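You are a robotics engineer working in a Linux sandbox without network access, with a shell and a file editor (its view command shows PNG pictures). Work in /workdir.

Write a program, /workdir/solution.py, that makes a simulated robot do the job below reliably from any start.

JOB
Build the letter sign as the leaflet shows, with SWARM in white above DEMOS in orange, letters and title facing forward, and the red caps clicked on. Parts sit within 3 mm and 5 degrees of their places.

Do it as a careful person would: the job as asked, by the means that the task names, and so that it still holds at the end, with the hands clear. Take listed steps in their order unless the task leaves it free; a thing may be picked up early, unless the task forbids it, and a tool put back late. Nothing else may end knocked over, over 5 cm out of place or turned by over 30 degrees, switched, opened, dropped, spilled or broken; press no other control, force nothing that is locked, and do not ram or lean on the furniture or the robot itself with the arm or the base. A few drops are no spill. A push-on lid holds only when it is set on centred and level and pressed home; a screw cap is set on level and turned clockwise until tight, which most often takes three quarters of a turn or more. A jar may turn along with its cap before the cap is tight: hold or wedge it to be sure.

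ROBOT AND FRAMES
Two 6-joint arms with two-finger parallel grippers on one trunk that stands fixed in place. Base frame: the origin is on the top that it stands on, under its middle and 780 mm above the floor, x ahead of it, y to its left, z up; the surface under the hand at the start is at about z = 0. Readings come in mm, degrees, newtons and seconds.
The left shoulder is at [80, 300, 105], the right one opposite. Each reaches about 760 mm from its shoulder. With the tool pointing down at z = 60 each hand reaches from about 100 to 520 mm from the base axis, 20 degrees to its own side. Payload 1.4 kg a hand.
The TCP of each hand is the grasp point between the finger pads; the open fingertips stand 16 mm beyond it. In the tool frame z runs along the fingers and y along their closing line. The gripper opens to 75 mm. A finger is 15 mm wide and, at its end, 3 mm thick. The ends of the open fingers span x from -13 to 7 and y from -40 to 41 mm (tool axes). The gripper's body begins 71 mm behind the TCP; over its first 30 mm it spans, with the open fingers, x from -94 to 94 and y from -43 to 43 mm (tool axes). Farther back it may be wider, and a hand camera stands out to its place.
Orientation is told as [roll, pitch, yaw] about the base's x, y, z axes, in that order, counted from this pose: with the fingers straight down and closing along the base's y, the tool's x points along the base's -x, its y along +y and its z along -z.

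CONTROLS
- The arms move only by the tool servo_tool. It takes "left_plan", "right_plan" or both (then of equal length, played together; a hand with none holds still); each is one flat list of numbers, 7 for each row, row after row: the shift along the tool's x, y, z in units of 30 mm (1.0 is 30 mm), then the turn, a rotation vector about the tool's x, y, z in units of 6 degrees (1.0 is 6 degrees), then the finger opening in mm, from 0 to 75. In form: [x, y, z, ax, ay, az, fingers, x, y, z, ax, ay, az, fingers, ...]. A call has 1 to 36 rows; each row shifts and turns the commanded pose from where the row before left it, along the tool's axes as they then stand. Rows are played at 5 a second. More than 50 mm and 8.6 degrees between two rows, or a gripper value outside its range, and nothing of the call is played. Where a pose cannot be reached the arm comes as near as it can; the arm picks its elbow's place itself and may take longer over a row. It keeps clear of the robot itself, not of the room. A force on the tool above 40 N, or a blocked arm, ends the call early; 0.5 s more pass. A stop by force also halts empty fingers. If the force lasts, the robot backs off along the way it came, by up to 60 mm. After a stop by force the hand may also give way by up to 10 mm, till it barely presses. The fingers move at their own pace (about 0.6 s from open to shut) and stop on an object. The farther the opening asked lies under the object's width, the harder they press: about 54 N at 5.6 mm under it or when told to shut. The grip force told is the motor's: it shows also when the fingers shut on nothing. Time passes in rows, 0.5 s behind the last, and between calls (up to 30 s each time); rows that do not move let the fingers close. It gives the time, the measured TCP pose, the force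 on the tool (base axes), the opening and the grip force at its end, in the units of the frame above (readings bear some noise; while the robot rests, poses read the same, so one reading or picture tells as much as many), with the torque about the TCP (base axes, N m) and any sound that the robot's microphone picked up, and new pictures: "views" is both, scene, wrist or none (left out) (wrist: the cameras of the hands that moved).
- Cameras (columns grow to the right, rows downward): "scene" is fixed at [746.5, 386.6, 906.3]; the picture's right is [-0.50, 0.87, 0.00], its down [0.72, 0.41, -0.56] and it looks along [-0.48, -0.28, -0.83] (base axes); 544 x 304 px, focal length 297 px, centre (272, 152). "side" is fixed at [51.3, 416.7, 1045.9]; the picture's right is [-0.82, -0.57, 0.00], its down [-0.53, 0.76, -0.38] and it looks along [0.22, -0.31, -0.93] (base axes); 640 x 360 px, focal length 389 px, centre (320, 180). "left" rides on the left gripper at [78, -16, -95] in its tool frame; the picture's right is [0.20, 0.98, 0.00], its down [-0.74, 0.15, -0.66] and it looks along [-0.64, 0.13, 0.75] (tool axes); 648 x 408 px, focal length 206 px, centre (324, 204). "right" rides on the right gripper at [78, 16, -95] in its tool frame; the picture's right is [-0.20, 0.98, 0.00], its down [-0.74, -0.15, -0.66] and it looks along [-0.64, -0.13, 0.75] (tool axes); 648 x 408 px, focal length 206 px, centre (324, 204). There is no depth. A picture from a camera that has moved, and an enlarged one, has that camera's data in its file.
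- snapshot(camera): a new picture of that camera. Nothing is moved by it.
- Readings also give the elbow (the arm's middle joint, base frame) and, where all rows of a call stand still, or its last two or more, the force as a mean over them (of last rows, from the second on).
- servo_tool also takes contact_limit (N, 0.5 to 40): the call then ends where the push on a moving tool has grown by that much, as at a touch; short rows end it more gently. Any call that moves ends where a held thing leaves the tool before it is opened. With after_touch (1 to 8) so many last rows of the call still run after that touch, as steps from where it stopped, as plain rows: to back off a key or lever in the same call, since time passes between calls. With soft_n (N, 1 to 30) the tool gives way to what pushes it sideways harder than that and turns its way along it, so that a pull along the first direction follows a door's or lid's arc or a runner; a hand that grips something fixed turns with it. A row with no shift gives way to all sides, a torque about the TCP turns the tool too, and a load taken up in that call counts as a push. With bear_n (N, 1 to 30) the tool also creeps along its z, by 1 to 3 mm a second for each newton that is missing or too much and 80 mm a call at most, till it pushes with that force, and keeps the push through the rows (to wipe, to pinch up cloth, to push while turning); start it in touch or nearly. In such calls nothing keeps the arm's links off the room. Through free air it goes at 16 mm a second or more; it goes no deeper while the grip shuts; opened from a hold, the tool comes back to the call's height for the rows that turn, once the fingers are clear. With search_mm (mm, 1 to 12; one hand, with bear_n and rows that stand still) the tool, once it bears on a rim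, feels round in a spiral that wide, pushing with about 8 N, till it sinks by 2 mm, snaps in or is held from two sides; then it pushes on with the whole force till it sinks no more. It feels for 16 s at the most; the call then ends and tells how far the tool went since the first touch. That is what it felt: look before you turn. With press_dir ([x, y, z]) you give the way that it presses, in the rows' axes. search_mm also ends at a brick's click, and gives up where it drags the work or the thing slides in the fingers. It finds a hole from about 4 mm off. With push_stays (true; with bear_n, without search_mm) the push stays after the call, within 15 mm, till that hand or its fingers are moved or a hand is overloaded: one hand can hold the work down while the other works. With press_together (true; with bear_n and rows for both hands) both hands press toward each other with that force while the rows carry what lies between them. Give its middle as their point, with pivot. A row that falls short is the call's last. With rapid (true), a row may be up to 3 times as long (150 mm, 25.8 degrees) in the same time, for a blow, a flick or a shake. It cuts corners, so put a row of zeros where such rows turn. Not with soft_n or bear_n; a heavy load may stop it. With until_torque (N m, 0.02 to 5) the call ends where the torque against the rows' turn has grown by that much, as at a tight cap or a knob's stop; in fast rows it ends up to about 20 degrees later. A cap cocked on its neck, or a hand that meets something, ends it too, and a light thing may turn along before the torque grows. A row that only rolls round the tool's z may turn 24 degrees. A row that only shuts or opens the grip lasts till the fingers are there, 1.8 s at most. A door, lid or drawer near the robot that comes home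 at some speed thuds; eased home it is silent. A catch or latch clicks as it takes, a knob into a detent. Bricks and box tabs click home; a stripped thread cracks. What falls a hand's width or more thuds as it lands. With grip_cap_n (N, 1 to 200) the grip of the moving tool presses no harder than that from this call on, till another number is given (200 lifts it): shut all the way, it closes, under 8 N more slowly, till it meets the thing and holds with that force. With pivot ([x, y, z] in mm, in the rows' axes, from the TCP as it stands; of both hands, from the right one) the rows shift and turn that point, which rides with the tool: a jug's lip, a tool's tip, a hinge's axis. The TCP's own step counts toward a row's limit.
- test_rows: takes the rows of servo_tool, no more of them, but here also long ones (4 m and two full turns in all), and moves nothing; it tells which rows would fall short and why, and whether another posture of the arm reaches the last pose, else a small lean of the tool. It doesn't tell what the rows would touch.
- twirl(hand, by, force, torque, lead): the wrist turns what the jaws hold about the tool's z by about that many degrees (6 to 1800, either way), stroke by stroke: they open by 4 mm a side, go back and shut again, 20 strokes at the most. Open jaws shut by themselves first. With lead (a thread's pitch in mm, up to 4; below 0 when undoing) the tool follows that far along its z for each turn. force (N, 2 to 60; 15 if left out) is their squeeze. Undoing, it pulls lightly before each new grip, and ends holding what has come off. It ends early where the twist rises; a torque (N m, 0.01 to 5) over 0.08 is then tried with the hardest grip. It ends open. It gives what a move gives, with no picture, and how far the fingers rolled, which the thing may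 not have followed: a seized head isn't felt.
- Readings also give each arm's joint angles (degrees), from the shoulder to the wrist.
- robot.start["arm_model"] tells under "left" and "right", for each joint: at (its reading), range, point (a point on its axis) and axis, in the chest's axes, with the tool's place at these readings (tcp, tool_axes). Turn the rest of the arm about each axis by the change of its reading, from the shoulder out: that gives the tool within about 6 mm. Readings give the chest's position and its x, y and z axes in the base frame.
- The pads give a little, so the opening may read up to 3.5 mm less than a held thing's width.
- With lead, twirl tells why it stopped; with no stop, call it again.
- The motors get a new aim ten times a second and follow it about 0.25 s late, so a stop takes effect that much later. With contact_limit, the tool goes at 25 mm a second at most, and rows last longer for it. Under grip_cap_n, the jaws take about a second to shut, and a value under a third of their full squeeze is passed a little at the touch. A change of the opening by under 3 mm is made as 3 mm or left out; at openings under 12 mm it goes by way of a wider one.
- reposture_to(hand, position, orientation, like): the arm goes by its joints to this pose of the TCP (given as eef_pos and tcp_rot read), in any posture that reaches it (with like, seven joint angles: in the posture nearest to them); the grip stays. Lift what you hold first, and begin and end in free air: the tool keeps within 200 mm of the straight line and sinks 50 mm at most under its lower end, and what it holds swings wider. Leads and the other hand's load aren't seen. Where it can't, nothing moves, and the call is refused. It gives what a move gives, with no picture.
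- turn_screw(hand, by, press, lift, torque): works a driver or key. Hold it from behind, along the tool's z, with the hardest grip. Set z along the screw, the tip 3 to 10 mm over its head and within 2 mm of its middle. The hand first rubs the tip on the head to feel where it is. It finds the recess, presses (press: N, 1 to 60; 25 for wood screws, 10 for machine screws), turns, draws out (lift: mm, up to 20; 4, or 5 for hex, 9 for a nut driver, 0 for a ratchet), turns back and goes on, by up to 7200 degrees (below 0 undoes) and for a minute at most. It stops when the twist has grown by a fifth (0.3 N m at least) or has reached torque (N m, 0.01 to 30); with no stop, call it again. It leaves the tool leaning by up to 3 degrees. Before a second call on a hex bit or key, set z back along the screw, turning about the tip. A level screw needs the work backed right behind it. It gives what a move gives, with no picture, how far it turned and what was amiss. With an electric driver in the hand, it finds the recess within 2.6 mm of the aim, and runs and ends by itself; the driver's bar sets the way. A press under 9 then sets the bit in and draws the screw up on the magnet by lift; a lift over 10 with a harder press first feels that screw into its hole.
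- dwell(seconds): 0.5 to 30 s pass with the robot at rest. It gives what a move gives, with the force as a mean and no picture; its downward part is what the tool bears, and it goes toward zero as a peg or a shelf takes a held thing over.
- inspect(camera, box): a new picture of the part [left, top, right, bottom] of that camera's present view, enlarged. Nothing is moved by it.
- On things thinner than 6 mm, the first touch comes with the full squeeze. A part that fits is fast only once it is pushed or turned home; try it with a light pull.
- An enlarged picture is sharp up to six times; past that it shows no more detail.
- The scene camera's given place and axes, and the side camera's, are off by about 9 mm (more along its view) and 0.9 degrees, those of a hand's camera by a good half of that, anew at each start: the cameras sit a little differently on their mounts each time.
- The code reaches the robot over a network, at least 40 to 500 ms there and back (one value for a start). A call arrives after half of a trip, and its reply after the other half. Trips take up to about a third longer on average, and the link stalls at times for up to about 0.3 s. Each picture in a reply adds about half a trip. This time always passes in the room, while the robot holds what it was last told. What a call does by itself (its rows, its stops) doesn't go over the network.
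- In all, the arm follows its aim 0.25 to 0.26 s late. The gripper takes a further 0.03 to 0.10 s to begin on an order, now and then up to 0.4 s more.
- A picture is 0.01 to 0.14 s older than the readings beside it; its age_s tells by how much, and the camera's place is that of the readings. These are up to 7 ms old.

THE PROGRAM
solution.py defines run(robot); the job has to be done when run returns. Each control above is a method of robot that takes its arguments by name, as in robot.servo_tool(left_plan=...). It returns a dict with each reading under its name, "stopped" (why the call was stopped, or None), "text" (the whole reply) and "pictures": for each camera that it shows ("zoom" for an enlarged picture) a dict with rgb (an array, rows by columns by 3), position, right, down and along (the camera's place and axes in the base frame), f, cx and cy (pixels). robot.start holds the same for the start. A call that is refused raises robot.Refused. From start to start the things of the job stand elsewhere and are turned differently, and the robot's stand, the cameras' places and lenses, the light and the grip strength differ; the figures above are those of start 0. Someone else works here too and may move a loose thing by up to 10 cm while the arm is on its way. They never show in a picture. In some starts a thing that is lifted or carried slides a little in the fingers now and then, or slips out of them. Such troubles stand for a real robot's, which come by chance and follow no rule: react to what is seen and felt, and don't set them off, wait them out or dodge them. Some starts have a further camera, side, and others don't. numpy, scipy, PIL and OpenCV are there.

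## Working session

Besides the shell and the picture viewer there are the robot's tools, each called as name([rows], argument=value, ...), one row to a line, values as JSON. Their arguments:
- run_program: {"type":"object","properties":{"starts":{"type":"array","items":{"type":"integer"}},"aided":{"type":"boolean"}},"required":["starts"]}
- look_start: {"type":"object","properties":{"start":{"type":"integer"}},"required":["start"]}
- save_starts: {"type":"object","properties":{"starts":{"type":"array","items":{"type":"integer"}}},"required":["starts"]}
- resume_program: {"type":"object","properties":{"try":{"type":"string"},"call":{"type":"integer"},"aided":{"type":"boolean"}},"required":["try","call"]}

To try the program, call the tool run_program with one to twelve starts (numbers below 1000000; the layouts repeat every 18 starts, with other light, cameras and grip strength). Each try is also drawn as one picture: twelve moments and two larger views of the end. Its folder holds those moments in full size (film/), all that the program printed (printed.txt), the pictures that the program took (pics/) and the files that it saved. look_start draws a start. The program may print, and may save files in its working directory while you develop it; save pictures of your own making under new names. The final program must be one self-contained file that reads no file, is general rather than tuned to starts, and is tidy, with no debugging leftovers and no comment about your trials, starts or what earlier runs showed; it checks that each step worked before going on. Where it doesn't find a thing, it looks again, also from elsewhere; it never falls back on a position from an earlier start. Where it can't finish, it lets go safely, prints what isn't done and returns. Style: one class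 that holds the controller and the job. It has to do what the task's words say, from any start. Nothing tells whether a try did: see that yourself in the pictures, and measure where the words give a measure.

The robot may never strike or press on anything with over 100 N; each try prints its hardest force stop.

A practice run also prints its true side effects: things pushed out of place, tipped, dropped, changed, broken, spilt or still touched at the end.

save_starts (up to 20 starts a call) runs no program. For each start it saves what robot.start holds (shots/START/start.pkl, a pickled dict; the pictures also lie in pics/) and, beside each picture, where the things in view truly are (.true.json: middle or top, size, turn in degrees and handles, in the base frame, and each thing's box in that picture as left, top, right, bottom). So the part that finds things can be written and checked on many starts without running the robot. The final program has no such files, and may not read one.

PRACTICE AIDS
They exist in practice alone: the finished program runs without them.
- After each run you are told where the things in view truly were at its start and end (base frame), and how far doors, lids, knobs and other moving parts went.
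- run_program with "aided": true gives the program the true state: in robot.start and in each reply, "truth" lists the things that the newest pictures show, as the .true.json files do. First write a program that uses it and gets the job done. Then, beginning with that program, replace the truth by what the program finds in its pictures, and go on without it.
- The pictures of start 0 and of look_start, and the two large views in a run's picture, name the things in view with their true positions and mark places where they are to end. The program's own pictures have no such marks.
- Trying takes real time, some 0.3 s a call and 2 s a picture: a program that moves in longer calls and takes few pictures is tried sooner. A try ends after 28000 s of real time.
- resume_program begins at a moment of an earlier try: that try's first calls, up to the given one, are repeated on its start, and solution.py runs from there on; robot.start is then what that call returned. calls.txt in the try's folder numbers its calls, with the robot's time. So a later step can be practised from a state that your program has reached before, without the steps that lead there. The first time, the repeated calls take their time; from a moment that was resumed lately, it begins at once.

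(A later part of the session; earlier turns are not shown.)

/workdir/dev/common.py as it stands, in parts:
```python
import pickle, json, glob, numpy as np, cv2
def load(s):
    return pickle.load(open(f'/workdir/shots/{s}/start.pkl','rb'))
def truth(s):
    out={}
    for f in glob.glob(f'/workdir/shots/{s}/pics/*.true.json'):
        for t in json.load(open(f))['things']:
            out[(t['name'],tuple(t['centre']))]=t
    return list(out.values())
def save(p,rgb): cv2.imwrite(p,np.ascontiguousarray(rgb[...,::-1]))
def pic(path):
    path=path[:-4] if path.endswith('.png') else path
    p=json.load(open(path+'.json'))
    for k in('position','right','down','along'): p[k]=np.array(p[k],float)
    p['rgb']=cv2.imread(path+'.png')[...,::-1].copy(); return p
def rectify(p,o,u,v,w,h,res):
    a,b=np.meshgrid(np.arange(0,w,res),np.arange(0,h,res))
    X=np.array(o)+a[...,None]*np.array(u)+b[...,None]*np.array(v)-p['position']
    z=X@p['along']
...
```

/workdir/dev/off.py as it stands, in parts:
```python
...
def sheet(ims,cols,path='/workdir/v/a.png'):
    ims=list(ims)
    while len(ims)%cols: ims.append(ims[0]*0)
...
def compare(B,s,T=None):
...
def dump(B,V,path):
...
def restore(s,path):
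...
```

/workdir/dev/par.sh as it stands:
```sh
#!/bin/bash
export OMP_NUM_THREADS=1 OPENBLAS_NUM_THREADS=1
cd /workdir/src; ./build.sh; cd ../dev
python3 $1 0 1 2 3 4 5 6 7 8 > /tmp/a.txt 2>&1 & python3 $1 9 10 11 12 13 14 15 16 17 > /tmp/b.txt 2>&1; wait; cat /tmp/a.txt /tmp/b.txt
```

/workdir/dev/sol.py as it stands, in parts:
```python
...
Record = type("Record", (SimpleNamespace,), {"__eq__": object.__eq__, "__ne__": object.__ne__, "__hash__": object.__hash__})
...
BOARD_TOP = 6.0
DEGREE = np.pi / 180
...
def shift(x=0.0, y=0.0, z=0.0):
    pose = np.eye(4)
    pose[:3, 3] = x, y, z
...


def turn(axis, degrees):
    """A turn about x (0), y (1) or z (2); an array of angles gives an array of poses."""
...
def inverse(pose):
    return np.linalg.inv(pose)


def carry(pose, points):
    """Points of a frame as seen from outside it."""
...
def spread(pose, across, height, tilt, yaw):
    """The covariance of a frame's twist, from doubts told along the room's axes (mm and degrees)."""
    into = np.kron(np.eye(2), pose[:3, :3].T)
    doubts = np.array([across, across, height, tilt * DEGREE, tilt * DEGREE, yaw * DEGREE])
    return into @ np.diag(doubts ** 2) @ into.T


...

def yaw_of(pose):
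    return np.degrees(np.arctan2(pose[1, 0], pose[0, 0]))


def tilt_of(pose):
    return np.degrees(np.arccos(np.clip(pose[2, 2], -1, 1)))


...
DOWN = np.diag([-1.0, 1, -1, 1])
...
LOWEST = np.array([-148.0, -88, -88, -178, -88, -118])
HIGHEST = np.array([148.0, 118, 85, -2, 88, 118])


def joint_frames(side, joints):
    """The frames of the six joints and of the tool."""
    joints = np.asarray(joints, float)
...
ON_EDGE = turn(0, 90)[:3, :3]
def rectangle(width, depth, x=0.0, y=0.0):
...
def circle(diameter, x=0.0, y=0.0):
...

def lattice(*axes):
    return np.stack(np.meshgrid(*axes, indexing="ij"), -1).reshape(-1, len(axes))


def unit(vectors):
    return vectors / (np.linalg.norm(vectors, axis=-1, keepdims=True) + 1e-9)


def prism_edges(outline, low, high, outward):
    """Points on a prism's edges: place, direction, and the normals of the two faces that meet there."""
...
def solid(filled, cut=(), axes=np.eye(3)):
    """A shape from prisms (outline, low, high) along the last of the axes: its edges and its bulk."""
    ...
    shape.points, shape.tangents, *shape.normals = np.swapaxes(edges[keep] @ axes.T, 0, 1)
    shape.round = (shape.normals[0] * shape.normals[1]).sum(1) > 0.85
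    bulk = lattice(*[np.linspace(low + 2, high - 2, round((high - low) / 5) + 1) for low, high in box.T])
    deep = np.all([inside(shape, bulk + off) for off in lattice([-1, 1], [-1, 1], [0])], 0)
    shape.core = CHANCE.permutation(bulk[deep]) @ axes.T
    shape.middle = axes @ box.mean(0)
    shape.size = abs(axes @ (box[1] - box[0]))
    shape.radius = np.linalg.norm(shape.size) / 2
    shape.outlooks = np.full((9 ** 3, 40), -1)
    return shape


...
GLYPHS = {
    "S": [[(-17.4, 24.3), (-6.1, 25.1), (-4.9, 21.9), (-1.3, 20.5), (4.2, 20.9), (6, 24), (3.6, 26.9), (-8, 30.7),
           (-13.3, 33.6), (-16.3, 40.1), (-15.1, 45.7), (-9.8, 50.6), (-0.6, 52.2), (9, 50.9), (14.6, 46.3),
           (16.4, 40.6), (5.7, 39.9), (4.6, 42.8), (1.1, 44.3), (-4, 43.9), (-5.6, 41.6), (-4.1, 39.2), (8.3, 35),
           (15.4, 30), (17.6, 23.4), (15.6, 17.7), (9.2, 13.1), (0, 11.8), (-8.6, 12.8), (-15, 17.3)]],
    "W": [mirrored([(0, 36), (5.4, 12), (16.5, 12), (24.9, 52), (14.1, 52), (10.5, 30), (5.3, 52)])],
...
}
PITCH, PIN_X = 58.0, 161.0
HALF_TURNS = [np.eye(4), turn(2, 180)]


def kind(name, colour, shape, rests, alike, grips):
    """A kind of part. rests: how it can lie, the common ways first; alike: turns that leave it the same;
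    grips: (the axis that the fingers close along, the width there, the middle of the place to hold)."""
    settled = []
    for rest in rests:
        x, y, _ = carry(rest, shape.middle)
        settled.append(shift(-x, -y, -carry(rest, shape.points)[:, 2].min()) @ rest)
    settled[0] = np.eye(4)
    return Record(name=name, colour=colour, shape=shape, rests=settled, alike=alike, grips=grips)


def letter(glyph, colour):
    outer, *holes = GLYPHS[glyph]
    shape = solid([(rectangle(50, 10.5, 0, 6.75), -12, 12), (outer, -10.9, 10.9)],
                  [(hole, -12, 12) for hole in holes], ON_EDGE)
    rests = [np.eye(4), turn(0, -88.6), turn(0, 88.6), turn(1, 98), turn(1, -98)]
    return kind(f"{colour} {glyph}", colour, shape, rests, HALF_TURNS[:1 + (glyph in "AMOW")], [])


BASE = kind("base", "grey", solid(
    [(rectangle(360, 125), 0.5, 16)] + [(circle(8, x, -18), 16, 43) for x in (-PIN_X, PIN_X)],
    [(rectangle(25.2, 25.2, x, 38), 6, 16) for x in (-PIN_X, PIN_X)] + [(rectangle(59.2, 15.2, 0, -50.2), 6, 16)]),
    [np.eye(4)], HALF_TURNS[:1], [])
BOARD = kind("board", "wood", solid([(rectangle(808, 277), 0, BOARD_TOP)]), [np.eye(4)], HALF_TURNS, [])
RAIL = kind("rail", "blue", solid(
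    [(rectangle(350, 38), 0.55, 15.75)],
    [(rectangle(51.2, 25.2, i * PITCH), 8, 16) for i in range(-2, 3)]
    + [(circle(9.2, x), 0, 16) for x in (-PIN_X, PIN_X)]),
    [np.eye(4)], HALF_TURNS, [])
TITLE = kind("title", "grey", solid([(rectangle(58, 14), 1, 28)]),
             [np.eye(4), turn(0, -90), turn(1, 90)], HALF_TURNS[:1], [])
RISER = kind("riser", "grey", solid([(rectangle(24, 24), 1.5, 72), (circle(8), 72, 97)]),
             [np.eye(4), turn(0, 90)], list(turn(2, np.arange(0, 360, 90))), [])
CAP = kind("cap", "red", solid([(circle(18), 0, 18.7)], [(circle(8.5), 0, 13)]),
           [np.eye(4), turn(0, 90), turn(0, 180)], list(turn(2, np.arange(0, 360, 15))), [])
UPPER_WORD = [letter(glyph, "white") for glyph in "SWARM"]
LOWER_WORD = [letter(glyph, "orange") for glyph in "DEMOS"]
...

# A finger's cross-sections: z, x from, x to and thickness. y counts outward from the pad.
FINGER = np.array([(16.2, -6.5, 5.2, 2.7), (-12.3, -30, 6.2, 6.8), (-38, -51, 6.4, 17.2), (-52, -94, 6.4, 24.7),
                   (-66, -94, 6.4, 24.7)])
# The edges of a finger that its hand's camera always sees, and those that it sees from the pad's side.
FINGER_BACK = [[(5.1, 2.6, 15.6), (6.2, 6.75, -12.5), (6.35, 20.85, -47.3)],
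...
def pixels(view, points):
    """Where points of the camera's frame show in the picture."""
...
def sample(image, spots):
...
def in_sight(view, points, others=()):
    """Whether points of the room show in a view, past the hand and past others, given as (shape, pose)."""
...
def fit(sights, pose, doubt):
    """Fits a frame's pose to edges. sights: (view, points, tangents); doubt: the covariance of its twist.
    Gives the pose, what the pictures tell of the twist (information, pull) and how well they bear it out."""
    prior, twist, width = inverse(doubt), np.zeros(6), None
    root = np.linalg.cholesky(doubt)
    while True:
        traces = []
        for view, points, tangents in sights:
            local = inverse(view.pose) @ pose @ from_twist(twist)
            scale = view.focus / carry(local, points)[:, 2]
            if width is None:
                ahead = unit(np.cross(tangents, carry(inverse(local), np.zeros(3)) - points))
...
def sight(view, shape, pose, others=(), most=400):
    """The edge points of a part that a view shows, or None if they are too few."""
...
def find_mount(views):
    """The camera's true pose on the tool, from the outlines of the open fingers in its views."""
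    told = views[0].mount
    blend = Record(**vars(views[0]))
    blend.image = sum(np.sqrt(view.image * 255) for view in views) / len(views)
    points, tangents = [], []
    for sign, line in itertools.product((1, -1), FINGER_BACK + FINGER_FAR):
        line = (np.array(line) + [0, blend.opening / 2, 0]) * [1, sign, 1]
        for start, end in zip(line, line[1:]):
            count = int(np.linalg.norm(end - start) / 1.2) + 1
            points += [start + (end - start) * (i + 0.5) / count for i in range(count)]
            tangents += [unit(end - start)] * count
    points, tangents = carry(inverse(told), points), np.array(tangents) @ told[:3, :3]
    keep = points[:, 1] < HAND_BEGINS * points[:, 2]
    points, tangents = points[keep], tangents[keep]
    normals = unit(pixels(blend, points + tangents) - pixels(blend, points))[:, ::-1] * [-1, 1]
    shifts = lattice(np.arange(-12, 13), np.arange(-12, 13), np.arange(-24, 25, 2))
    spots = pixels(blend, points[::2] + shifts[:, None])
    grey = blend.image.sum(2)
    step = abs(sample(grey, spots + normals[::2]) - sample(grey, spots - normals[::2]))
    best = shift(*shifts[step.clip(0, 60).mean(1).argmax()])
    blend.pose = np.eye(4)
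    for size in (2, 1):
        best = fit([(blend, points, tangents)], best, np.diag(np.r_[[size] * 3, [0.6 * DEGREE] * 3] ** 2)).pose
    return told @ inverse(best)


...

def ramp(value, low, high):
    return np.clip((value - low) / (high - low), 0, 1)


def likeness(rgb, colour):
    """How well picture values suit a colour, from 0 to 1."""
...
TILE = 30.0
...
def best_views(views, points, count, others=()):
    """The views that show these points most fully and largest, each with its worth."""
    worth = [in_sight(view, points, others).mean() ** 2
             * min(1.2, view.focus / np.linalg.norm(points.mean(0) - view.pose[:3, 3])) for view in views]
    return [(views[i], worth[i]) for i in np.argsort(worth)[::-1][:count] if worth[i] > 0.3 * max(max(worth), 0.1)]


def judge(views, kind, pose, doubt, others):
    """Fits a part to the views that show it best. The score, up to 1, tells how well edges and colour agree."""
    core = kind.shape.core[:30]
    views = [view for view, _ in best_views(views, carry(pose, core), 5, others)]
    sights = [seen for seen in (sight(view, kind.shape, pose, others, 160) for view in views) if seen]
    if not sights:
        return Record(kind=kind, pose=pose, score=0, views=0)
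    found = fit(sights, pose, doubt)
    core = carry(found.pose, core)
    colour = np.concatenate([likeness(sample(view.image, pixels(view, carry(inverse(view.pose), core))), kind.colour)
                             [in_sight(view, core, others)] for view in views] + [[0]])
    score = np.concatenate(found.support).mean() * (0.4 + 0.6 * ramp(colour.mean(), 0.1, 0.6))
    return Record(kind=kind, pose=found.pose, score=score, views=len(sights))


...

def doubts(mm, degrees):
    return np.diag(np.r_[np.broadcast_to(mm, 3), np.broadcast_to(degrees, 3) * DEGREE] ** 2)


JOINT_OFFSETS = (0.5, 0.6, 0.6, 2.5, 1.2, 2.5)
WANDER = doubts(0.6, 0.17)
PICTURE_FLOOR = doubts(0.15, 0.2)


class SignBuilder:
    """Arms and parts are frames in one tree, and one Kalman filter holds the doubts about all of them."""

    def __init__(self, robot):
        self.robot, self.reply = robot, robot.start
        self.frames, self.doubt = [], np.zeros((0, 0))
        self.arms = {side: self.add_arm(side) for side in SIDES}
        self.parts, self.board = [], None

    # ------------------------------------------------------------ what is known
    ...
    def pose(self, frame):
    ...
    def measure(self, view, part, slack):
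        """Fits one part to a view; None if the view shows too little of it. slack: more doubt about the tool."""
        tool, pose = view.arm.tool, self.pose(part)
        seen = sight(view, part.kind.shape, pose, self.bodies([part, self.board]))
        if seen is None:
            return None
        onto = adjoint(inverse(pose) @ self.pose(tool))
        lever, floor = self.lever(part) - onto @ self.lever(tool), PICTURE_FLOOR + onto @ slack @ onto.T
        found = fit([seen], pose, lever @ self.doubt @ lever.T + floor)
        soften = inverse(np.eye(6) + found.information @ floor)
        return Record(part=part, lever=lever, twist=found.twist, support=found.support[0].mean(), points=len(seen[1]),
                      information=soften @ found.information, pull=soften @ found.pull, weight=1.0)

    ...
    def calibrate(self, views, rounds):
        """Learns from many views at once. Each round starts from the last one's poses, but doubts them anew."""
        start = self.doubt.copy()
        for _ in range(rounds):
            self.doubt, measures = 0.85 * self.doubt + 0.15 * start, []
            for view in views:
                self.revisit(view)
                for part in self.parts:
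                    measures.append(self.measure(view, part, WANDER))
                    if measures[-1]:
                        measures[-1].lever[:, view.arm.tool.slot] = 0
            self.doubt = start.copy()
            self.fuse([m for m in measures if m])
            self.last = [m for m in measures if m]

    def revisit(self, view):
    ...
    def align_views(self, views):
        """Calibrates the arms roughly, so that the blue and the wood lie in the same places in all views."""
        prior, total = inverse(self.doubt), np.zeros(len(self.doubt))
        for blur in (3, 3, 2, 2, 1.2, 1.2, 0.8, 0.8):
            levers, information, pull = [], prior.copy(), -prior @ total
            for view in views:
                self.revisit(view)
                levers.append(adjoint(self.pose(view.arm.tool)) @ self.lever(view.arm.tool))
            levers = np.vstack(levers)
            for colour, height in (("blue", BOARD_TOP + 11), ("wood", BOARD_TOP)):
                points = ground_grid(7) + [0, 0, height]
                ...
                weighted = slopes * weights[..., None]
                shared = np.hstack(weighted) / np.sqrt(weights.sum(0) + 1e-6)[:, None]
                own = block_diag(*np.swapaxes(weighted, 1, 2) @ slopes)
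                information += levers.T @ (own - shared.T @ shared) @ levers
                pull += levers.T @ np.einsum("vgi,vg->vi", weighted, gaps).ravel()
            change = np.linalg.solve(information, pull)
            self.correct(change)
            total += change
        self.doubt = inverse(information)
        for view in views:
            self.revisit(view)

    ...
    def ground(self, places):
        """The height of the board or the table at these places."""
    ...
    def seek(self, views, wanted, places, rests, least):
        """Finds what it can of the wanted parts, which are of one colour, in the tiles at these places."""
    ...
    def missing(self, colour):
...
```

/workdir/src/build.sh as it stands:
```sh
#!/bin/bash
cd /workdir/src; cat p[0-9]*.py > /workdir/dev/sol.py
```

View /workdir/v/s12.png

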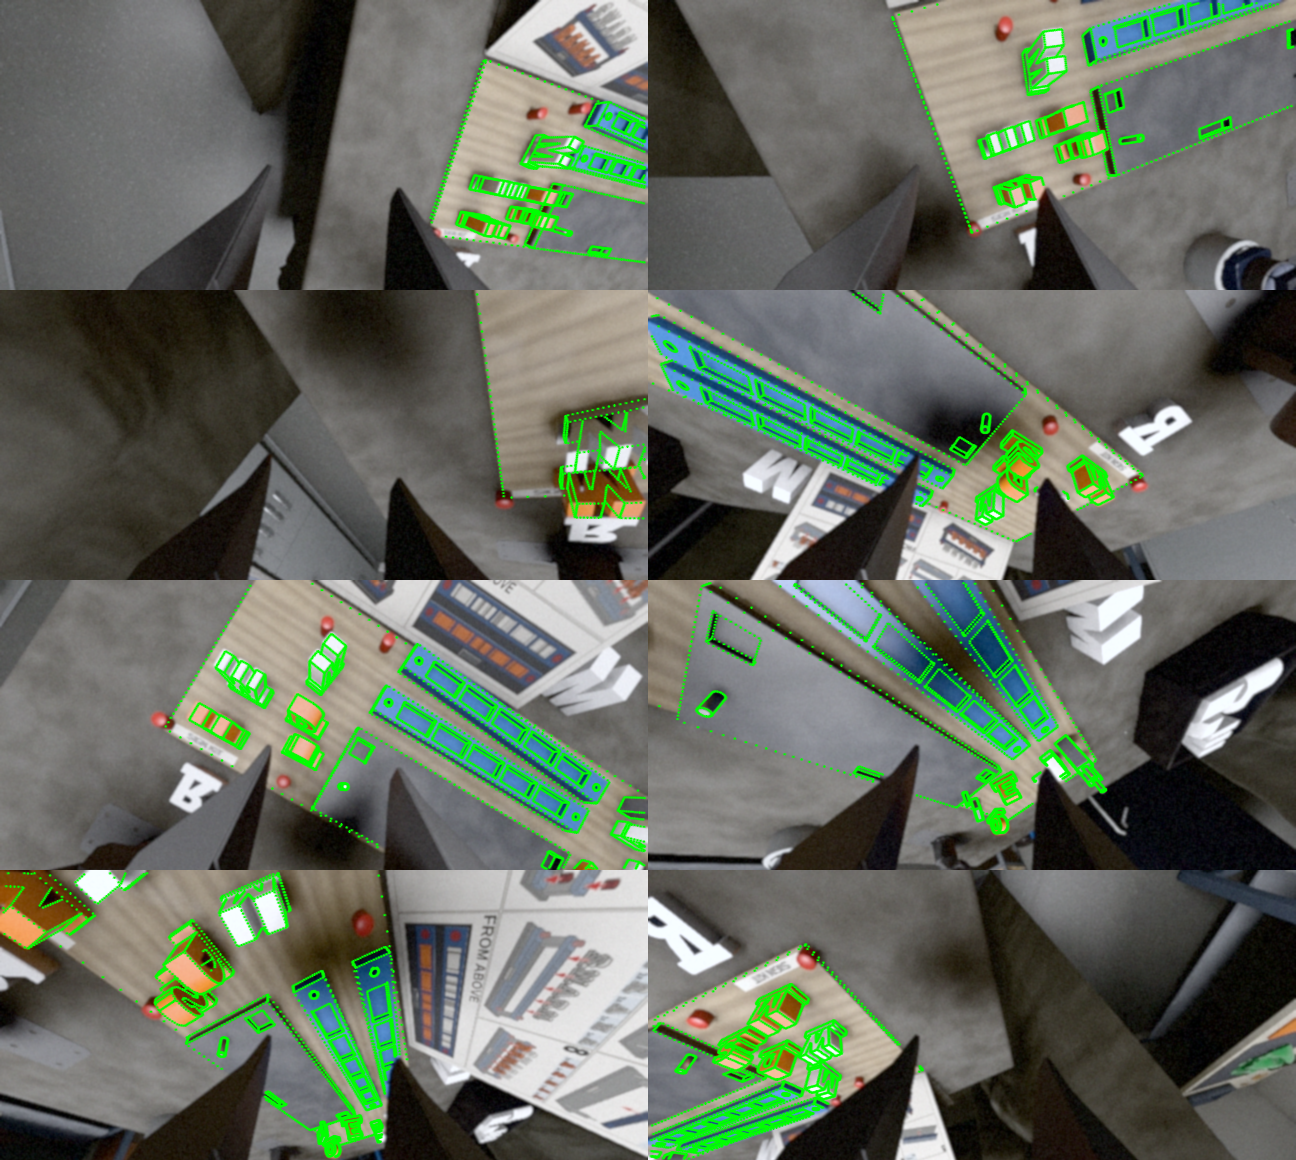

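```bash
cd /workdir; ls runs; for f in $(ls runs/*/pics/*zoom*.json | awk 'NR%9==1' | head -12); do echo $f $(python3 -c "
import json,cv2;j=json.load(open('$f'));print({k:v for k,v in j.items() if k not in ('right','down','along','position')},cv2.imread('$f'[:-5]+'.png').shape)"); done; grep -n "inspect" dev/e*.py | cut -c1-220
```

```text
002_start1
003_start3
004_start10
004_start3
005_start13
005_start14
005_start2
006_start3
006_start7
007_start3
007_start7
008_start3
008_start7
009_start0
009_start1
009_start2
009_start3
009_start4
009_start5
009_start6
009_start7
009_start8
010_start10
010_start11
010_start12
010_start13
010_start14
010_start15
010_start16
010_start17
010_start9
011_start1
012_start1
runs/002_start1/pics/001_zoom.json {'f': 868.5, 'cx': 562.0, 'cy': 289.8, 'age_s': 0.1} (360, 640, 3)
runs/002_start1/pics/010_zoom.json {'f': 1780.4, 'cx': 878.0, 'cy': 0.0, 'age_s': 0.075} (360, 640, 3)
runs/004_start10/pics/013_zoom.json {'f': 2985.9, 'cx': 187.2, 'cy': 207.2, 'age_s': 0.11} (360, 640, 3)
runs/004_start10/pics/037_zoom.json {'f': 751.2, 'cx': 271.2, 'cy': 703.1, 'age_s': 0.127} (408, 648, 3)
runs/004_start10/pics/063_zoom.json {'f': 997.3, 'cx': -72.5, 'cy': 823.0, 'age_s': 0.116} (408, 648, 3)
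runs/004_start10/pics/091_zoom.json {'f': 967.1, 'cx': 127.0, 'cy': 670.6, 'age_s': 0.132} (408, 648, 3)
runs/004_start10/pics/115_zoom.json {'f': 615.8, 'cx': 337.4, 'cy': 601.2, 'age_s': 0.103} (408, 648, 3)
runs/004_start10/pics/139_zoom.json {'f': 746.5, 'cx': 919.5, 'cy': 649.3, 'age_s': 0.13} (408, 648, 3)
runs/004_start3/pics/012_zoom.json {'f': 1872.8, 'cx': 64.4, 'cy': -90.8, 'age_s': 0.062} (360, 640, 3)
runs/004_start3/pics/029_zoom.json {'f': 1077.7, 'cx': 1682.7, 'cy': 778.8, 'age_s': 0.043} (408, 648, 3)
runs/004_start3/pics/053_zoom.json {'f': 795.4, 'cx': 38.6, 'cy': 786.9, 'age_s': 0.039} (408, 648, 3)
runs/004_start3/pics/081_zoom.json {'f': 856.6, 'cx': -191.1, 'cy': 802.2, 'age_s': 0.037} (408, 648, 3)
dev/e1.py:21:    t0=time.time(); r=robot.inspect(camera='left',box=[200,100,400,300]); print('insp',time.time()-t0)
dev/e2.py:23:            r=call('inspect',camera=cam,box=[int(uv[0]-w),int(uv[1]-w*.56),int(uv[0]+w),int(uv[1]+w*.56)]); log.append((n[0],cam,None,None,slim(r)))
dev/e2.py:49:                r2=call('inspect',camera=s,box=[max(0,int(uv[0]-w)),max(0,int(uv[1]-w*.63)),min(648,int(uv[0]+w)),int(uv[1]+w*.63)]); log.append((n[0],s,q,slim(r),slim(r2)))
dev/e3.py:14:        r2=robot.inspect(camera=cam,box=[int(u-w),int(v-h),int(u+w),int(v+h)]); log.append((tag,cam,Q.get(cam),slim(r),slim(r2)))
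dev/e3.py:60:            r2=robot.inspect(camera=s,box=[216,130,432,266]); log.append(('owngrip',s,Q[s],slim(r),slim(r2)))
```

```bash
cd /workdir/dev; cat > t10.py <<'EOF'
from off import *
for s in map(int,sys.argv[1:]):
    B,V=restore(s,f'/tmp/big{s}.pkl');t=time.time();self=B;views=V
    places = lattice(np.arange(120, 510, TILE), np.arange(-450, 660, TILE))
    local = carry(inverse(self.pose(self.board)), places @ np.eye(2, 3))
    places = places[(abs(local[:, 0]) < 430) & (places[:, 0] < self.pose(self.board)[0, 3] + 130)]
    for rests, least, where in ((1, 0.42, places[self.ground(places) > 0]), (1, 0.3, places),(3, 0.25, places)):
        for colour in ("orange", "red", "white", "grey"):
            if self.missing(colour):
                self.seek(views, self.missing(colour), where, rests, least)
    print(s,f'{time.time()-t:.0f}s',compare(B,s),flush=True)
    dump(B,V,f'/tmp/all{s}.pkl')
EOF
time ./par.sh t10.py
```

```text
0 14s err 1.1 max 2.2 low 0.34 caps 0.63 0.60 0.60 0.51 title d0.6 yaw-180 tilt0/0(0.49)
1 14s err 0.9 max 1.6 low 0.29 caps 0.49 0.48 0.46 0.45 title d0.9 yaw-180 tilt11/12(0.40)
2 15s err 1.0 max 2.8 low 0.27 caps 0.63 0.57 0.55 0.40 M d4.5 yaw-2 tilt2/0(0.30)
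3 13s err 1.3 max 2.9 low 0.31 caps 0.61 0.60 0.50 0.49 R d4.2 yaw0 tilt0/0(0.38); D d4.4 yaw0 tilt0/0(0.42)
4 8s err 0.6 max 1.5 low 0.40 caps 0.64 0.62 0.62 0.59 title d0.8 yaw180 tilt0/0(0.65)
5 8s err 0.7 max 1.5 low 0.42 caps 0.71 0.70 0.64 0.39 title d0.4 yaw-180 tilt1/0(0.58)
6 11s err 0.5 max 1.2 low 0.38 caps 0.73 0.72 0.67 0.61 E d1.1 yaw-179 tilt12/12(0.42)
7 10s err 0.8 max 2.1 low 0.37 caps 0.73 0.68 0.56 0.54 S d0.5 yaw-180 tilt0/0(0.38)
8 7s err 0.8 max 1.5 low 0.40 caps 0.69 0.64 0.60 0.35/90 
9 10s err 1.0 max 2.3 low 0.32 caps 0.68 0.68 0.59 0.25/90 title d1.4 yaw180 tilt0/0(0.58)
10 9s err 0.6 max 1.8 low 0.34 caps 0.59 0.58 0.52 0.48 title d0.6 yaw-180 tilt0/0(0.69)
11 14s err 1.1 max 2.3 low 0.38 caps 0.67 0.55 0.55 0.25/177 title d3.0 yaw-180 tilt90/90(0.43)
12 13s err 0.6 max 1.9 low 0.29 caps 0.60 0.56 0.45 0.41 
13 12s err 0.6 max 2.2 low 0.38 caps 0.63 0.63 0.62 0.30 title d0.5 yaw-180 tilt0/0(0.56)
14 10s err 0.8 max 2.5 low 0.34 caps 0.63 0.60 0.47 0.46 title d1.1 yaw-180 tilt0/0(0.63)
15 13s err 0.9 max 1.6 low 0.28 caps 0.58 0.56 0.56 0.54 title d0.9 yaw-180 tilt1/0(0.52); A d4.1 yaw-2 tilt0/0(0.32); O d5.6 yaw1 tilt0/0(0.28)
16 8s err 0.5 max 1.2 low 0.42 caps 0.67 0.62 0.61 0.57 
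17 12s err 0.6 max 1.0 low 0.29 caps 0.42 0.40 0.38 title d0.9 yaw180 tilt1/0(0.65); MISS rail@[463.  32.]; W d5.6 yaw0 tilt0/0(0.38); M d5.5 yaw0 tilt0/0(0.34); M d3.4 yaw5 tilt10/12(0.29); FALSE rail@[463.  90.  14.](0.34)
real	1m43.948s
user	3m23.909s
sys	0m0.594s
```

```bash
cd /workdir/dev; cat > t11.py <<'EOF'
from off import *
ims=[]
for s in (0,1,3,5,6,10,11,12,14,17):
    B,V=restore(s,f'/tmp/all{s}.pkl');P=B.pose(B.board)
    if P[0,1]<0: P=P@turn(2,180)
    g=lattice(np.arange(330,-280,-2.),np.arange(-620,620,2.),[0.])[:,[1,0,2]].reshape(305,620,3);pts=carry(P,g)
    acc=0;W=0
    for v in V:
        loc=carry(inverse(v.pose),pts);sp=pixels(v,loc);d=np.linalg.norm(loc,axis=-1)
        w=(sample(v.mask,sp)==0)*(loc[...,2]>20)*((v.pose[2,3]/d)**12+1e-9);acc=acc+sample(v.image,sp)*w[...,None];W=W+w
    im=(255*((acc/(W[...,None]+1e-12)).clip(0,255)/255)**.7).astype('u1');cv2.putText(im,str(s),(5,20),0,.7,(255,255,0),2);ims.append(im)
sheet(ims,2)
EOF
python3 t11.py
```

```text
(no output)
```

View /workdir/v/a.png

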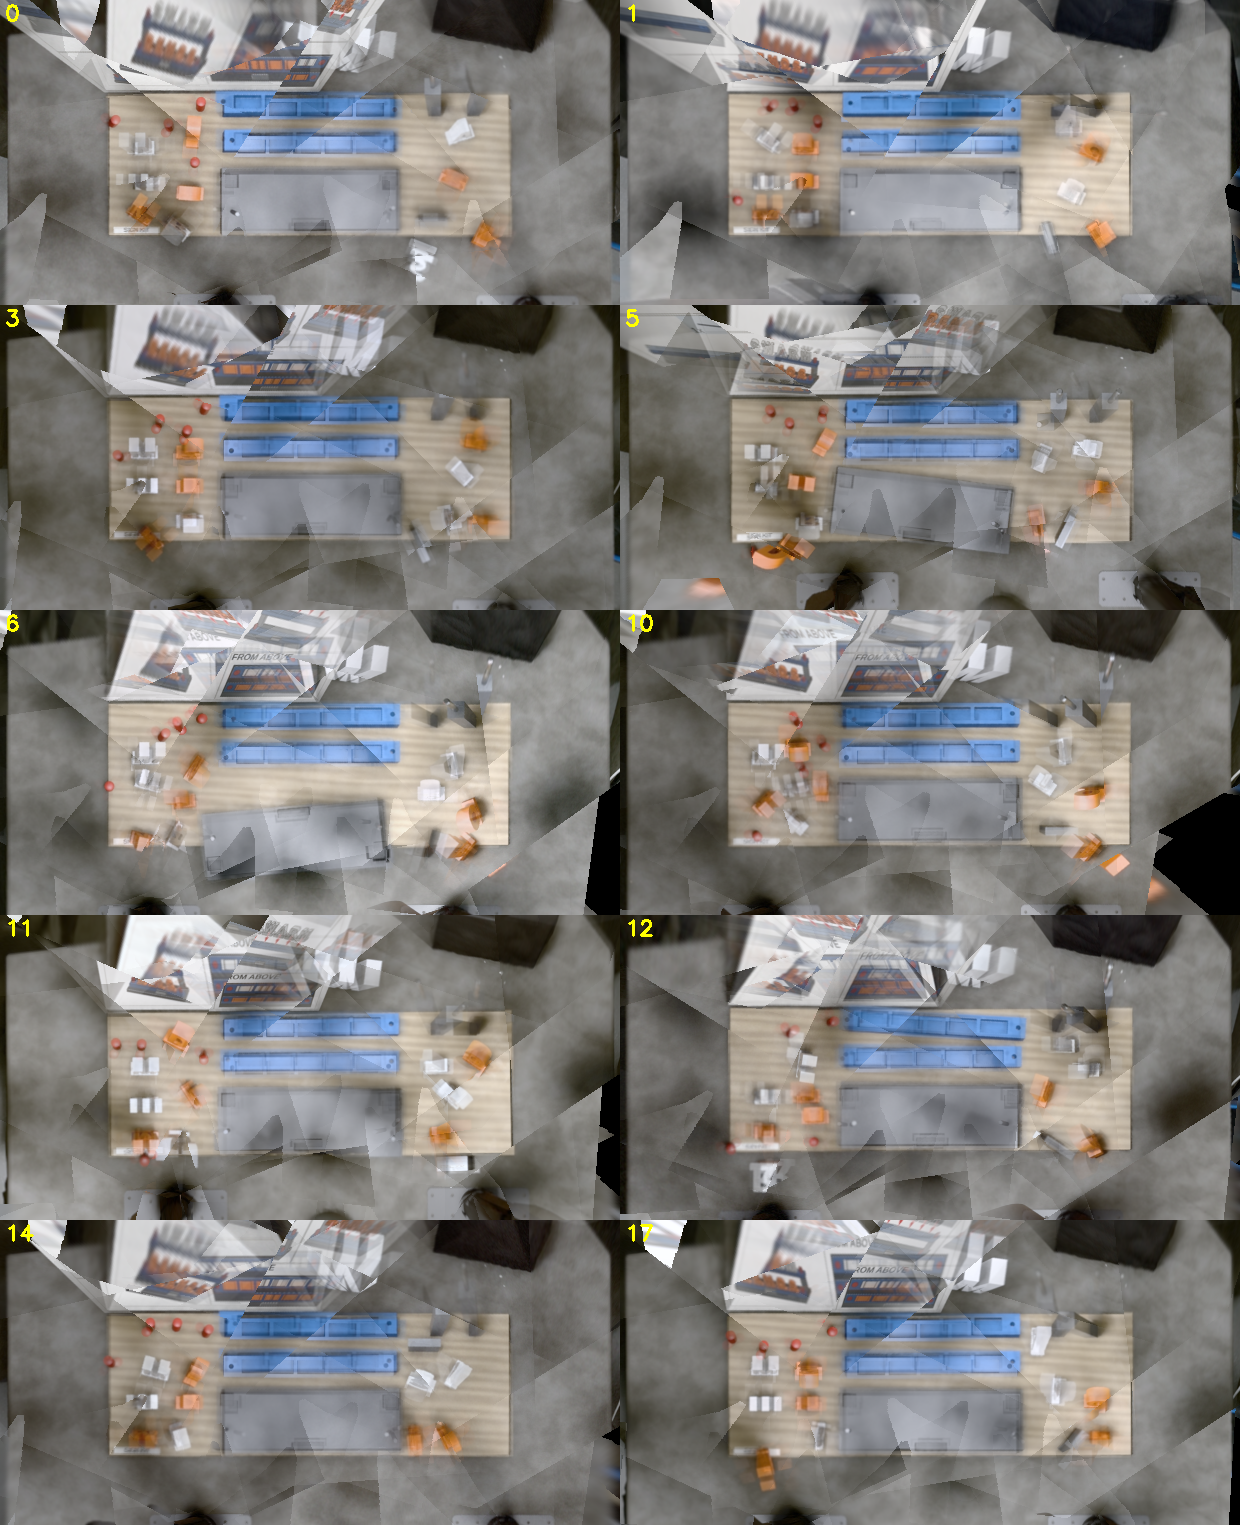

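```bash
cd /workdir; cat runs/011_start1/printed.txt | cut -c1-700 | head -14; cat runs/012_start1/printed.txt | cut -c1-420 | head -14; python3 - <<'EOF'
import pickle,glob
L=pickle.load(open(glob.glob('/workdir/runs/004_start3/*.pkl')[0],'rb'))
e=[x for x in L if x[3]][0]
print(e[3]['text'][:1500]);print('-----');print(e[4].keys());print(e[4]['text'][:600])
EOF
```

```text
first [-0.03  0.17 -0.01 -0.06  0.01 -0.09]
[-50, -10, 0, -40, 0, 0] every row is in reach
[-35, -10, 0, -40, 0, 0] every row is in reach
[-35, -25, 15, -30, 0, 0] every row is in reach
[-60, -25, 15, -30, 0, 0] every row is in reach
park [ 9.07  1.49 -0.02  3.21 16.13  0.23]
sync 0.7000000000000011 [ 0.    0.25  0.55 -0.21 -0.09 -0.04] None time: 14.3
synced [ 0.01  0.16 -0.04  0.12  0.21 -0.04]
far [ 0.    0.21 -0.08  0.01 -0.09  0.  ]
sync 0.6999999999999993 [-0.19 -0.4  -0.49 -0.3  -0.49 -0.34] None time: 27.3
synced [ 0.05 -0.01  0.2  -0.02 -0.14  0.09]
far [-0.01 -0.09  0.15 -0.17 -0.    0.01]
first [-0.03  0.17 -0.01 -0.06  0.01 -0.09]
[-50, -10, 0, -40, 0, 0] every row is in reach
[-35, -10, 0, -40, 0, 0] every row is in reach
[-35, -25, 15, -30, 0, 0] every row is in reach
[-60, -25, 15, -30, 0, 0] every row is in reach
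STOP stopped in row 8 (right hand): the arm was blocked (hand on something outside); the commanded pose is now the measured one [-41.2, -8.7, 0.0, 89.3, 53.4, 71.0, -0.4] [356.5, -488.7, 273.1] [0.8, 0.2, 0.2] ts allow a turn about the tool's z of: [120.0, -120.0]
chest position: [-0.1, -0.4, 104.9]
chest axes: [[1.0, -0.0003, 0.0], [0.0003, 1.0, 0.0], [0.0, 0.0, 1.0]]
stops so far: 1
stopped in row 8 (right hand): the arm was blocked (hand on something outside); the commanded pose is now the measured one
park [ 9.02  1.4   0.02  3.1  16.09  0.19]
time: 10.2
left_eef_pos: [242.8, 365.3, 174.4]
left_tcp_rot: [-15.2, -21.6, 7.3]
left_force: [0.3, 0.2, 1.4]
left_mean force: [0.75, 0.54, 1.0]
left_moment: [0.03, 0.0, 0.04]
left_opening: 74.9
left_finger_force: 0.0
left_joint angles: [-33.7, -19.9, 0.0, 110.2, 77.1, 66.9, -26.7]
left_elbow: [2.0, 260.9, 352.9]
right_eef_pos: [312.3, -577.7, 252.4]
right_tcp_rot: [-3.0, -47.8, -47.2]
right_force: [1.3, -0.6, 2.2]
right_mean force: [0.84, -0.79, 0.76]
right_moment: [0.03, 0.0, -0.04]
right_opening: 74.9
right_finger_force: 0.1
right_joint angles: [-46.2, -7.0, 0.0, 92.5, 46.9, 93.8, 0.7]
right_elbow: [51.1, -291.1, 367.3]
left joints allow a turn about the tool's z of: [90.0, -160.0]
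chest position: [-0.1, -0.2, 105.0]
chest axes: [[1.0, 0.0, 0.0], [0.0, 1.0, 0.0], [0.0, 0.0, 1.0]]
-----
dict_keys(['stopped', 'text', 'time', 'left_eef_pos', 'left_tcp_rot', 'left_force', 'left_mean force', 'left_moment', 'left_opening', 'left_finger_force', 'left_joint angles', 'left_elbow', 'right_eef_pos', 'right_tcp_rot', 'right_force', 'right_mean force', 'right_moment', 'right_opening', 'right_finger_force', 'right_joint angles', 'right_elbow', "left joints allow a turn about the tool's z of", 'chest position', 'chest axes', 'truth', 'pictures'])
time: 10.2
left_eef_pos: [242.8, 365.3, 174.4]
left_tcp_rot: [-15.2, -21.6, 7.3]
left_force: [0.3, 0.2, 1.4]
left_mean force: [0.75, 0.54, 1.0]
left_moment: [0.03, 0.0, 0.04]
left_opening: 74.9
left_finger_force: 0.0
left_joint angles: [-33.7, -19.9, 0.0, 110.2, 77.1, 66.9, -26.7]
left_elbow: [2.0, 260.9, 352.9]
right_eef_pos: [312.3, -577.7, 252.4]
right_tcp_rot: [-3.0, -47.8, -47.2]
right_force: [1.3, -0.6, 2.2]
right_mean force: [0.84, -0.79, 0.76]
right_moment: [0.03, 0.0, -0.04]
right_opening: 74.9
right_finger_force: 0.1
right_joint angles: [-46.2, -7.0, 0.0, 92.5, 46.9, 93.8, 0.7]
right
```

```bash
cd /workdir/src; cp -r /workdir/src /workdir/src_old; python3 - <<'EOF'
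import re
def sub(f,a,b,n=1):
    s=open(f).read();assert a in s,(f,a);open(f,'w').write(s.replace(a,b) if n==0 else s.replace(a,b,n))
sub('p1_geometry.py','''    return np.linalg.inv(pose)
''','''    back = np.array(pose)
    back[..., :3, :3] = np.swapaxes(pose[..., :3, :3], -1, -2)
    back[..., :3, 3:] = -back[..., :3, :3] @ pose[..., :3, 3:]
    return back
''')
sub('p1_geometry.py','''def yaw_of(pose):''','''def doubts(mm, degrees):
    """The covariance of a frame's twist, from doubts told along its own axes."""
    return np.diag(np.r_[np.broadcast_to(mm, 3), np.broadcast_to(degrees, 3) * DEGREE] ** 2)


def lattice(*axes):
    return np.stack(np.meshgrid(*axes, indexing="ij"), -1).reshape(-1, len(axes))


def unit(vectors):
    return vectors / (np.linalg.norm(vectors, axis=-1, keepdims=True) + 1e-9)


def ramp(value, low, high):
    return np.clip((value - low) / (high - low), 0, 1)


def yaw_of(pose):''')
sub('p1_geometry.py','''    doubts = np.array([across, across, height, tilt * DEGREE, tilt * DEGREE, yaw * DEGREE])
    return into @ np.diag(doubts ** 2) @ into.T''','''    return into @ doubts([across, across, height], [tilt, tilt, yaw]) @ into.T''')
sub('p1_geometry.py','np.clip(pose[2, 2], -1, 1)','np.clip(pose[..., 2, 2], -1, 1)')
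sub('p1_geometry.py','''HIGHEST = np.array([148.0, 118, 85, -2, 88, 118])
''','''HIGHEST = np.array([148.0, 118, 85, -2, 88, 118])
# How far friction keeps each joint behind its command (degrees), and its stiffness (N mm a degree).
FRICTION = np.array([0.3, 0.75, 0.6, 0.6, 0.48, 0.34])
STIFFNESS = np.array([80, 80, 80, 10, 10, 10]) * 1000 * DEGREE
''')
s=open('p1_geometry.py').read().rstrip()+'''


# ---------------------------------------------------------------- the hands

# A finger's cross-sections: z, x from, x to and thickness. y counts outward from the pad.
FINGER = np.array([(16.2, -6.5, 5.2, 2.7), (-12.3, -30, 6.2, 6.8), (-38, -51, 6.4, 17.2), (-52, -94, 6.4, 24.7),
                   (-66, -94, 6.4, 24.7)])
WIDE_OPEN = 75


def hand_skin():
    """Points on a shut hand, and the way that each goes for a millimetre of opening."""
    finger = []
    for z in (16.2, 11, 5, -3, -12.3, -20, -29, -38, -45, -52, -66):
        far, near, thick = (np.interp(-z, -FINGER[:, 0], column) for column in FINGER.T[1:])
        finger += [(x, thick, z) for x in np.linspace(far, near, int((near - far) / 13) + 2)] + [(far, 0, z), (near, 0, z)]
    body = [lattice(np.linspace(-94, 12, 7), [-43, -14, 14, 43], [-60]), lattice([-94, -41, 12], [-43, 0, 43], [-95]),
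            lattice([40, 66, 93], [-29, 0, 29], [-82, -110]), lattice([-84, -44, -4], [-40, 0, 40], [-150, -200])]
    points = np.vstack([finger, np.array(finger) * [1, -1, 1], *body])
    moves = np.zeros_like(points)
    moves[:2 * len(finger), 1] = np.repeat([0.5, -0.5], len(finger))
    return points, moves


SKIN, SKIN_MOVES = hand_skin()
FAR = 30.0


def skin_at(opening):
    return SKIN + SKIN_MOVES * np.asarray(opening)[..., None, None]


def clearances(clouds, boxes):
    """The distance, up to FAR, of each cloud of points from each box, given as (pose, half its size)."""
    points = clouds.reshape(-1, 3).astype("f4")
    x, y, z = points.T.copy()
    least = np.full((len(boxes), len(clouds)), FAR)
    for row, (pose, half) in zip(least, boxes):
        middle, reach = pose[:3, 3].tolist(), (abs(pose[:3, :3]) @ half + FAR).tolist()
        near = np.flatnonzero((z < middle[2] + reach[2]) & (abs(x - middle[0]) < reach[0]) & (abs(y - middle[1]) < reach[1]))
        gaps = abs((points[near] - middle) @ pose[:3, :3]).T - np.reshape(half, (3, 1))
        np.minimum.at(row, near // clouds.shape[1], np.linalg.norm(gaps.clip(0), axis=0) + gaps.max(0).clip(None, 0))
    return least.T
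'''
open('p1_geometry.py','w').write(s)
sub('p2_shapes.py','''def lattice(*axes):
    return np.stack(np.meshgrid(*axes, indexing="ij"), -1).reshape(-1, len(axes))


def unit(vectors):
    return vectors / (np.linalg.norm(vectors, axis=-1, keepdims=True) + 1e-9)


''','')
sub('p2_shapes.py','''    shape.outlooks =''','''    spans = [np.array([[*outline.min(0), low], [*outline.max(0), high]]) for outline, low, high, fills in prisms if fills]
    shape.boxes = [(shift(*axes @ span.mean(0)), abs(axes @ (span[1] - span[0])) / 2) for span in spans]
    shape.corners = shape.middle + lattice(*[[-0.5, 0.5]] * 3) * shape.size
    shape.outlooks =''')
s=open('p2_shapes.py').read();s=s[:s.index('PITCH, PIN_X')]+'''PITCH, PIN_X = 58.0, 161.0
UPRIGHT = np.eye(4)[None]
HALF_TURNS = turn(2, [0, 180])
FLIPS = np.array([np.eye(4), turn(2, 180), turn(0, 180), turn(1, 180)])
FINGER_GAP = 5


def grasps_of(shape, grips):
    """The tool's poses on a part, leaning all ways about the closing line. A grip: the axis that the fingers
    close along, the width there, the middle of the place to hold, how far the tips reach past it, its cost."""
    poses, facts = [], []
    for (axis, width, middle, reach, cost), flip in itertools.product(grips, (0, 180)):
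        leans = turn(1, np.arange(-180, 180, 6)) @ shift(z=reach - FINGER[0, 0])
        poses += list(shift(*middle) @ turn(2, flip + 90 * (1 - axis)) @ DOWN @ leans)
        facts += [(width, cost)] * len(leans)
    poses, (widths, costs) = np.reshape(poses, (-1, 4, 4)), np.reshape(facts, (-1, 2)).T
    free = clearances(carry(poses, skin_at(widths + 2 * FINGER_GAP)), shape.boxes).min(1) > 3 if grips else []
    return Record(poses=poses[free], widths=widths[free], costs=costs[free])


def kind(name, colour, shape, rests=UPRIGHT, alike=UPRIGHT, twins=UPRIGHT, grips=(), face=2, weight=0.1):
    """A kind of part. rests: how it can lie, the common ways first; alike: turns that leave it the same;
    twins: moves about its middle that leave it much alike; face: the axis along which one tells them apart."""
    settled = [np.eye(4)]
    for rest in rests[1:]:
        x, y, _ = carry(rest, shape.middle)
        settled.append(shift(-x, -y, -carry(rest, shape.points)[:, 2].min()) @ rest)
    return Record(name=name, colour=colour, shape=shape, rests=settled, alike=alike, face=face, weight=weight,
                  twins=shift(*shape.middle) @ twins @ shift(*-shape.middle), grasps=grasps_of(shape, grips))


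def letter(glyph, colour):
    outer, *holes = GLYPHS[glyph]
    shape = solid([(rectangle(50, 10.5, 0, 6.75), -12, 12), (outer, -10.9, 10.9)],
                  [(hole, -12, 12) for hole in holes], ON_EDGE)
    return kind(f"{colour} {glyph}", colour, shape, [np.eye(4), *turn(0, [-88.6, 88.6]), *turn(1, [98, -98])],
                HALF_TURNS if glyph in "AMOW" else UPRIGHT, FLIPS, face=1, weight=0.25,
                grips=[(1, 21.8, (0, 0, 42), 8, 0), (1, 21.8, (0, 0, 46), 8, 0.3), (0, 50, (0, 0, 8), 0.5, 1.5)])


BOARD = kind("board", "wood", solid([(rectangle(808, 277), 0, BOARD_TOP)]), alike=HALF_TURNS)
BASE = kind("base", "grey", solid(
    [(rectangle(360, 125), 0.5, 16)] + [(circle(8, x, -18), 16, 43) for x in (-PIN_X, PIN_X)],
    [(rectangle(25.2, 25.2, x, 38), 6, 16) for x in (-PIN_X, PIN_X)] + [(rectangle(59.2, 15.2, 0, -50.2), 6, 16)]),
    twins=HALF_TURNS)
RAIL = kind("rail", "blue", solid(
    [(rectangle(350, 38), 0.55, 15.75)],
    [(rectangle(51.2, 25.2, i * PITCH), 8, 16) for i in range(-2, 3)] + [(circle(9.2, x), 0, 16) for x in (-PIN_X, PIN_X)]),
    alike=HALF_TURNS, twins=np.array([shift(i * PITCH) for i in (0, -1, 1)]), weight=1.2,
    grips=[(1, 38, (x, 0, 10), 5.5, abs(x) / 25) for x in (0, -20, 20, -45, 45)] + [(1, 38, (0, 0, 10), 3, 0.5)])
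TITLE = kind("title", "grey", solid([(rectangle(58, 14), 1, 28), (rectangle(54, 0.4, 0, -7), 13, 26)]),
             [np.eye(4), *turn(0, [-90, 90]), turn(1, 90)], twins=FLIPS, face=1,
             grips=[(1, 14, (0, 0, 21), 7, 0), (0, 58, (0, 0, 18), 2, 1)])
RISER = kind("riser", "grey", solid([(rectangle(24, 24), 1.5, 72), (circle(8), 72, 97)]),
             turn(0, [0, 90]), turn(2, np.arange(0, 360, 90)), weight=0.4, grips=[(0, 24, (0, 0, 54), 5, 0)])
CAP = kind("cap", "red", solid([(circle(18), 0, 18.7)], [(circle(8.5), 0, 13)]),
           turn(0, [0, 90, 180]), turn(2, np.arange(0, 360, 15)), turn(0, [0, 180, 90, -90]),
           grips=[(0, 18, (0, 0, 10), 4.5, 0), (0, 18, (0, 0, 10), 2.5, 0.5)])
UPPER_WORD = [letter(glyph, "white") for glyph in "SWARM"]
LOWER_WORD = [letter(glyph, "orange") for glyph in "DEMOS"]
LETTERS = UPPER_WORD + LOWER_WORD
KIT = [BASE, TITLE, RISER, RISER, RAIL, RAIL, *[CAP] * 4, *LETTERS]
'''
open('p2_shapes.py','w').write(s)
sub('p3_vision.py','''# A finger's cross-sections: z, x from, x to and thickness. y counts outward from the pad.
FINGER = np.array([(16.2, -6.5, 5.2, 2.7), (-12.3, -30, 6.2, 6.8), (-38, -51, 6.4, 17.2), (-52, -94, 6.4, 24.7),
                   (-66, -94, 6.4, 24.7)])
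''','')
sub('p3_vision.py','inverse(doubt)','np.linalg.inv(doubt)')
sub('p3_vision.py','np.diag(np.r_[[size] * 3, [0.6 * DEGREE] * 3] ** 2)','doubts(size, 0.6)')
sub('p4_search.py','''def ramp(value, low, high):
    return np.clip((value - low) / (high - low), 0, 1)


''','')
sub('p4_search.py','* min(1.2, view.focus','* min(2, view.focus')
s=open('p4_search.py').read();s=s[:s.index('def judge')]+'''def judge(views, kind, pose, doubt, others):
    """Fits a part to these views. The score, up to 1, tells how well edges and colour agree; the merit also
    grows with the length of the edges that agree, and falls with that of those that don't."""
    sights = [seen for seen in (sight(view, kind.shape, pose, others, 200) for view in views) if seen]
    if not sights:
        return Record(kind=kind, pose=pose, score=0, merit=-np.inf)
    found = fit(sights, pose, doubt)
    core, support = carry(found.pose, kind.shape.core[:30]), np.concatenate(found.support)
    colour = np.concatenate([likeness(sample(view.image, pixels(view, carry(inverse(view.pose), core))), kind.colour)
                             [in_sight(view, core, others)] for view in views] + [[0]])
    return Record(kind=kind, pose=found.pose, score=support.mean() * (0.4 + 0.6 * ramp(colour.mean(), 0.1, 0.6)),
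                  merit=(support - 0.4).sum())
'''
open('p4_search.py','w').write(s)
sub('p5_state.py','''def doubts(mm, degrees):
    return np.diag(np.r_[np.broadcast_to(mm, 3), np.broadcast_to(degrees, 3) * DEGREE] ** 2)


''','')
sub('p5_state.py','inverse(np.eye(6) + found','np.linalg.inv(np.eye(6) + found')
sub('p5_state.py','prior, total = inverse(self.doubt)','prior, total = np.linalg.inv(self.doubt)')
sub('p5_state.py','self.doubt = inverse(information)','self.doubt = np.linalg.inv(information)')
sub('p5_state.py','            self.last = [m for m in measures if m]\n','')
EOF
./build.sh; cd ../dev; time python3 -c "
from sol import *
print(len(SKIN),[(k.name,len(k.grasps.poses)) for k in KIT])"
```

```text
233 [('base', 0), ('title', 240), ('riser', 120), ('riser', 120), ('rail', 288), ('rail', 288), ('cap', 240), ('cap', 240), ('cap', 240), ('cap', 240), ('white S', 360), ('white W', 360), ('white A', 360), ('white R', 360), ('white M', 360), ('orange D', 360), ('orange E', 360), ('orange M', 360), ('orange O', 360), ('orange S', 360)]
real	0m0.886s
user	0m1.051s
sys	0m0.096s
```

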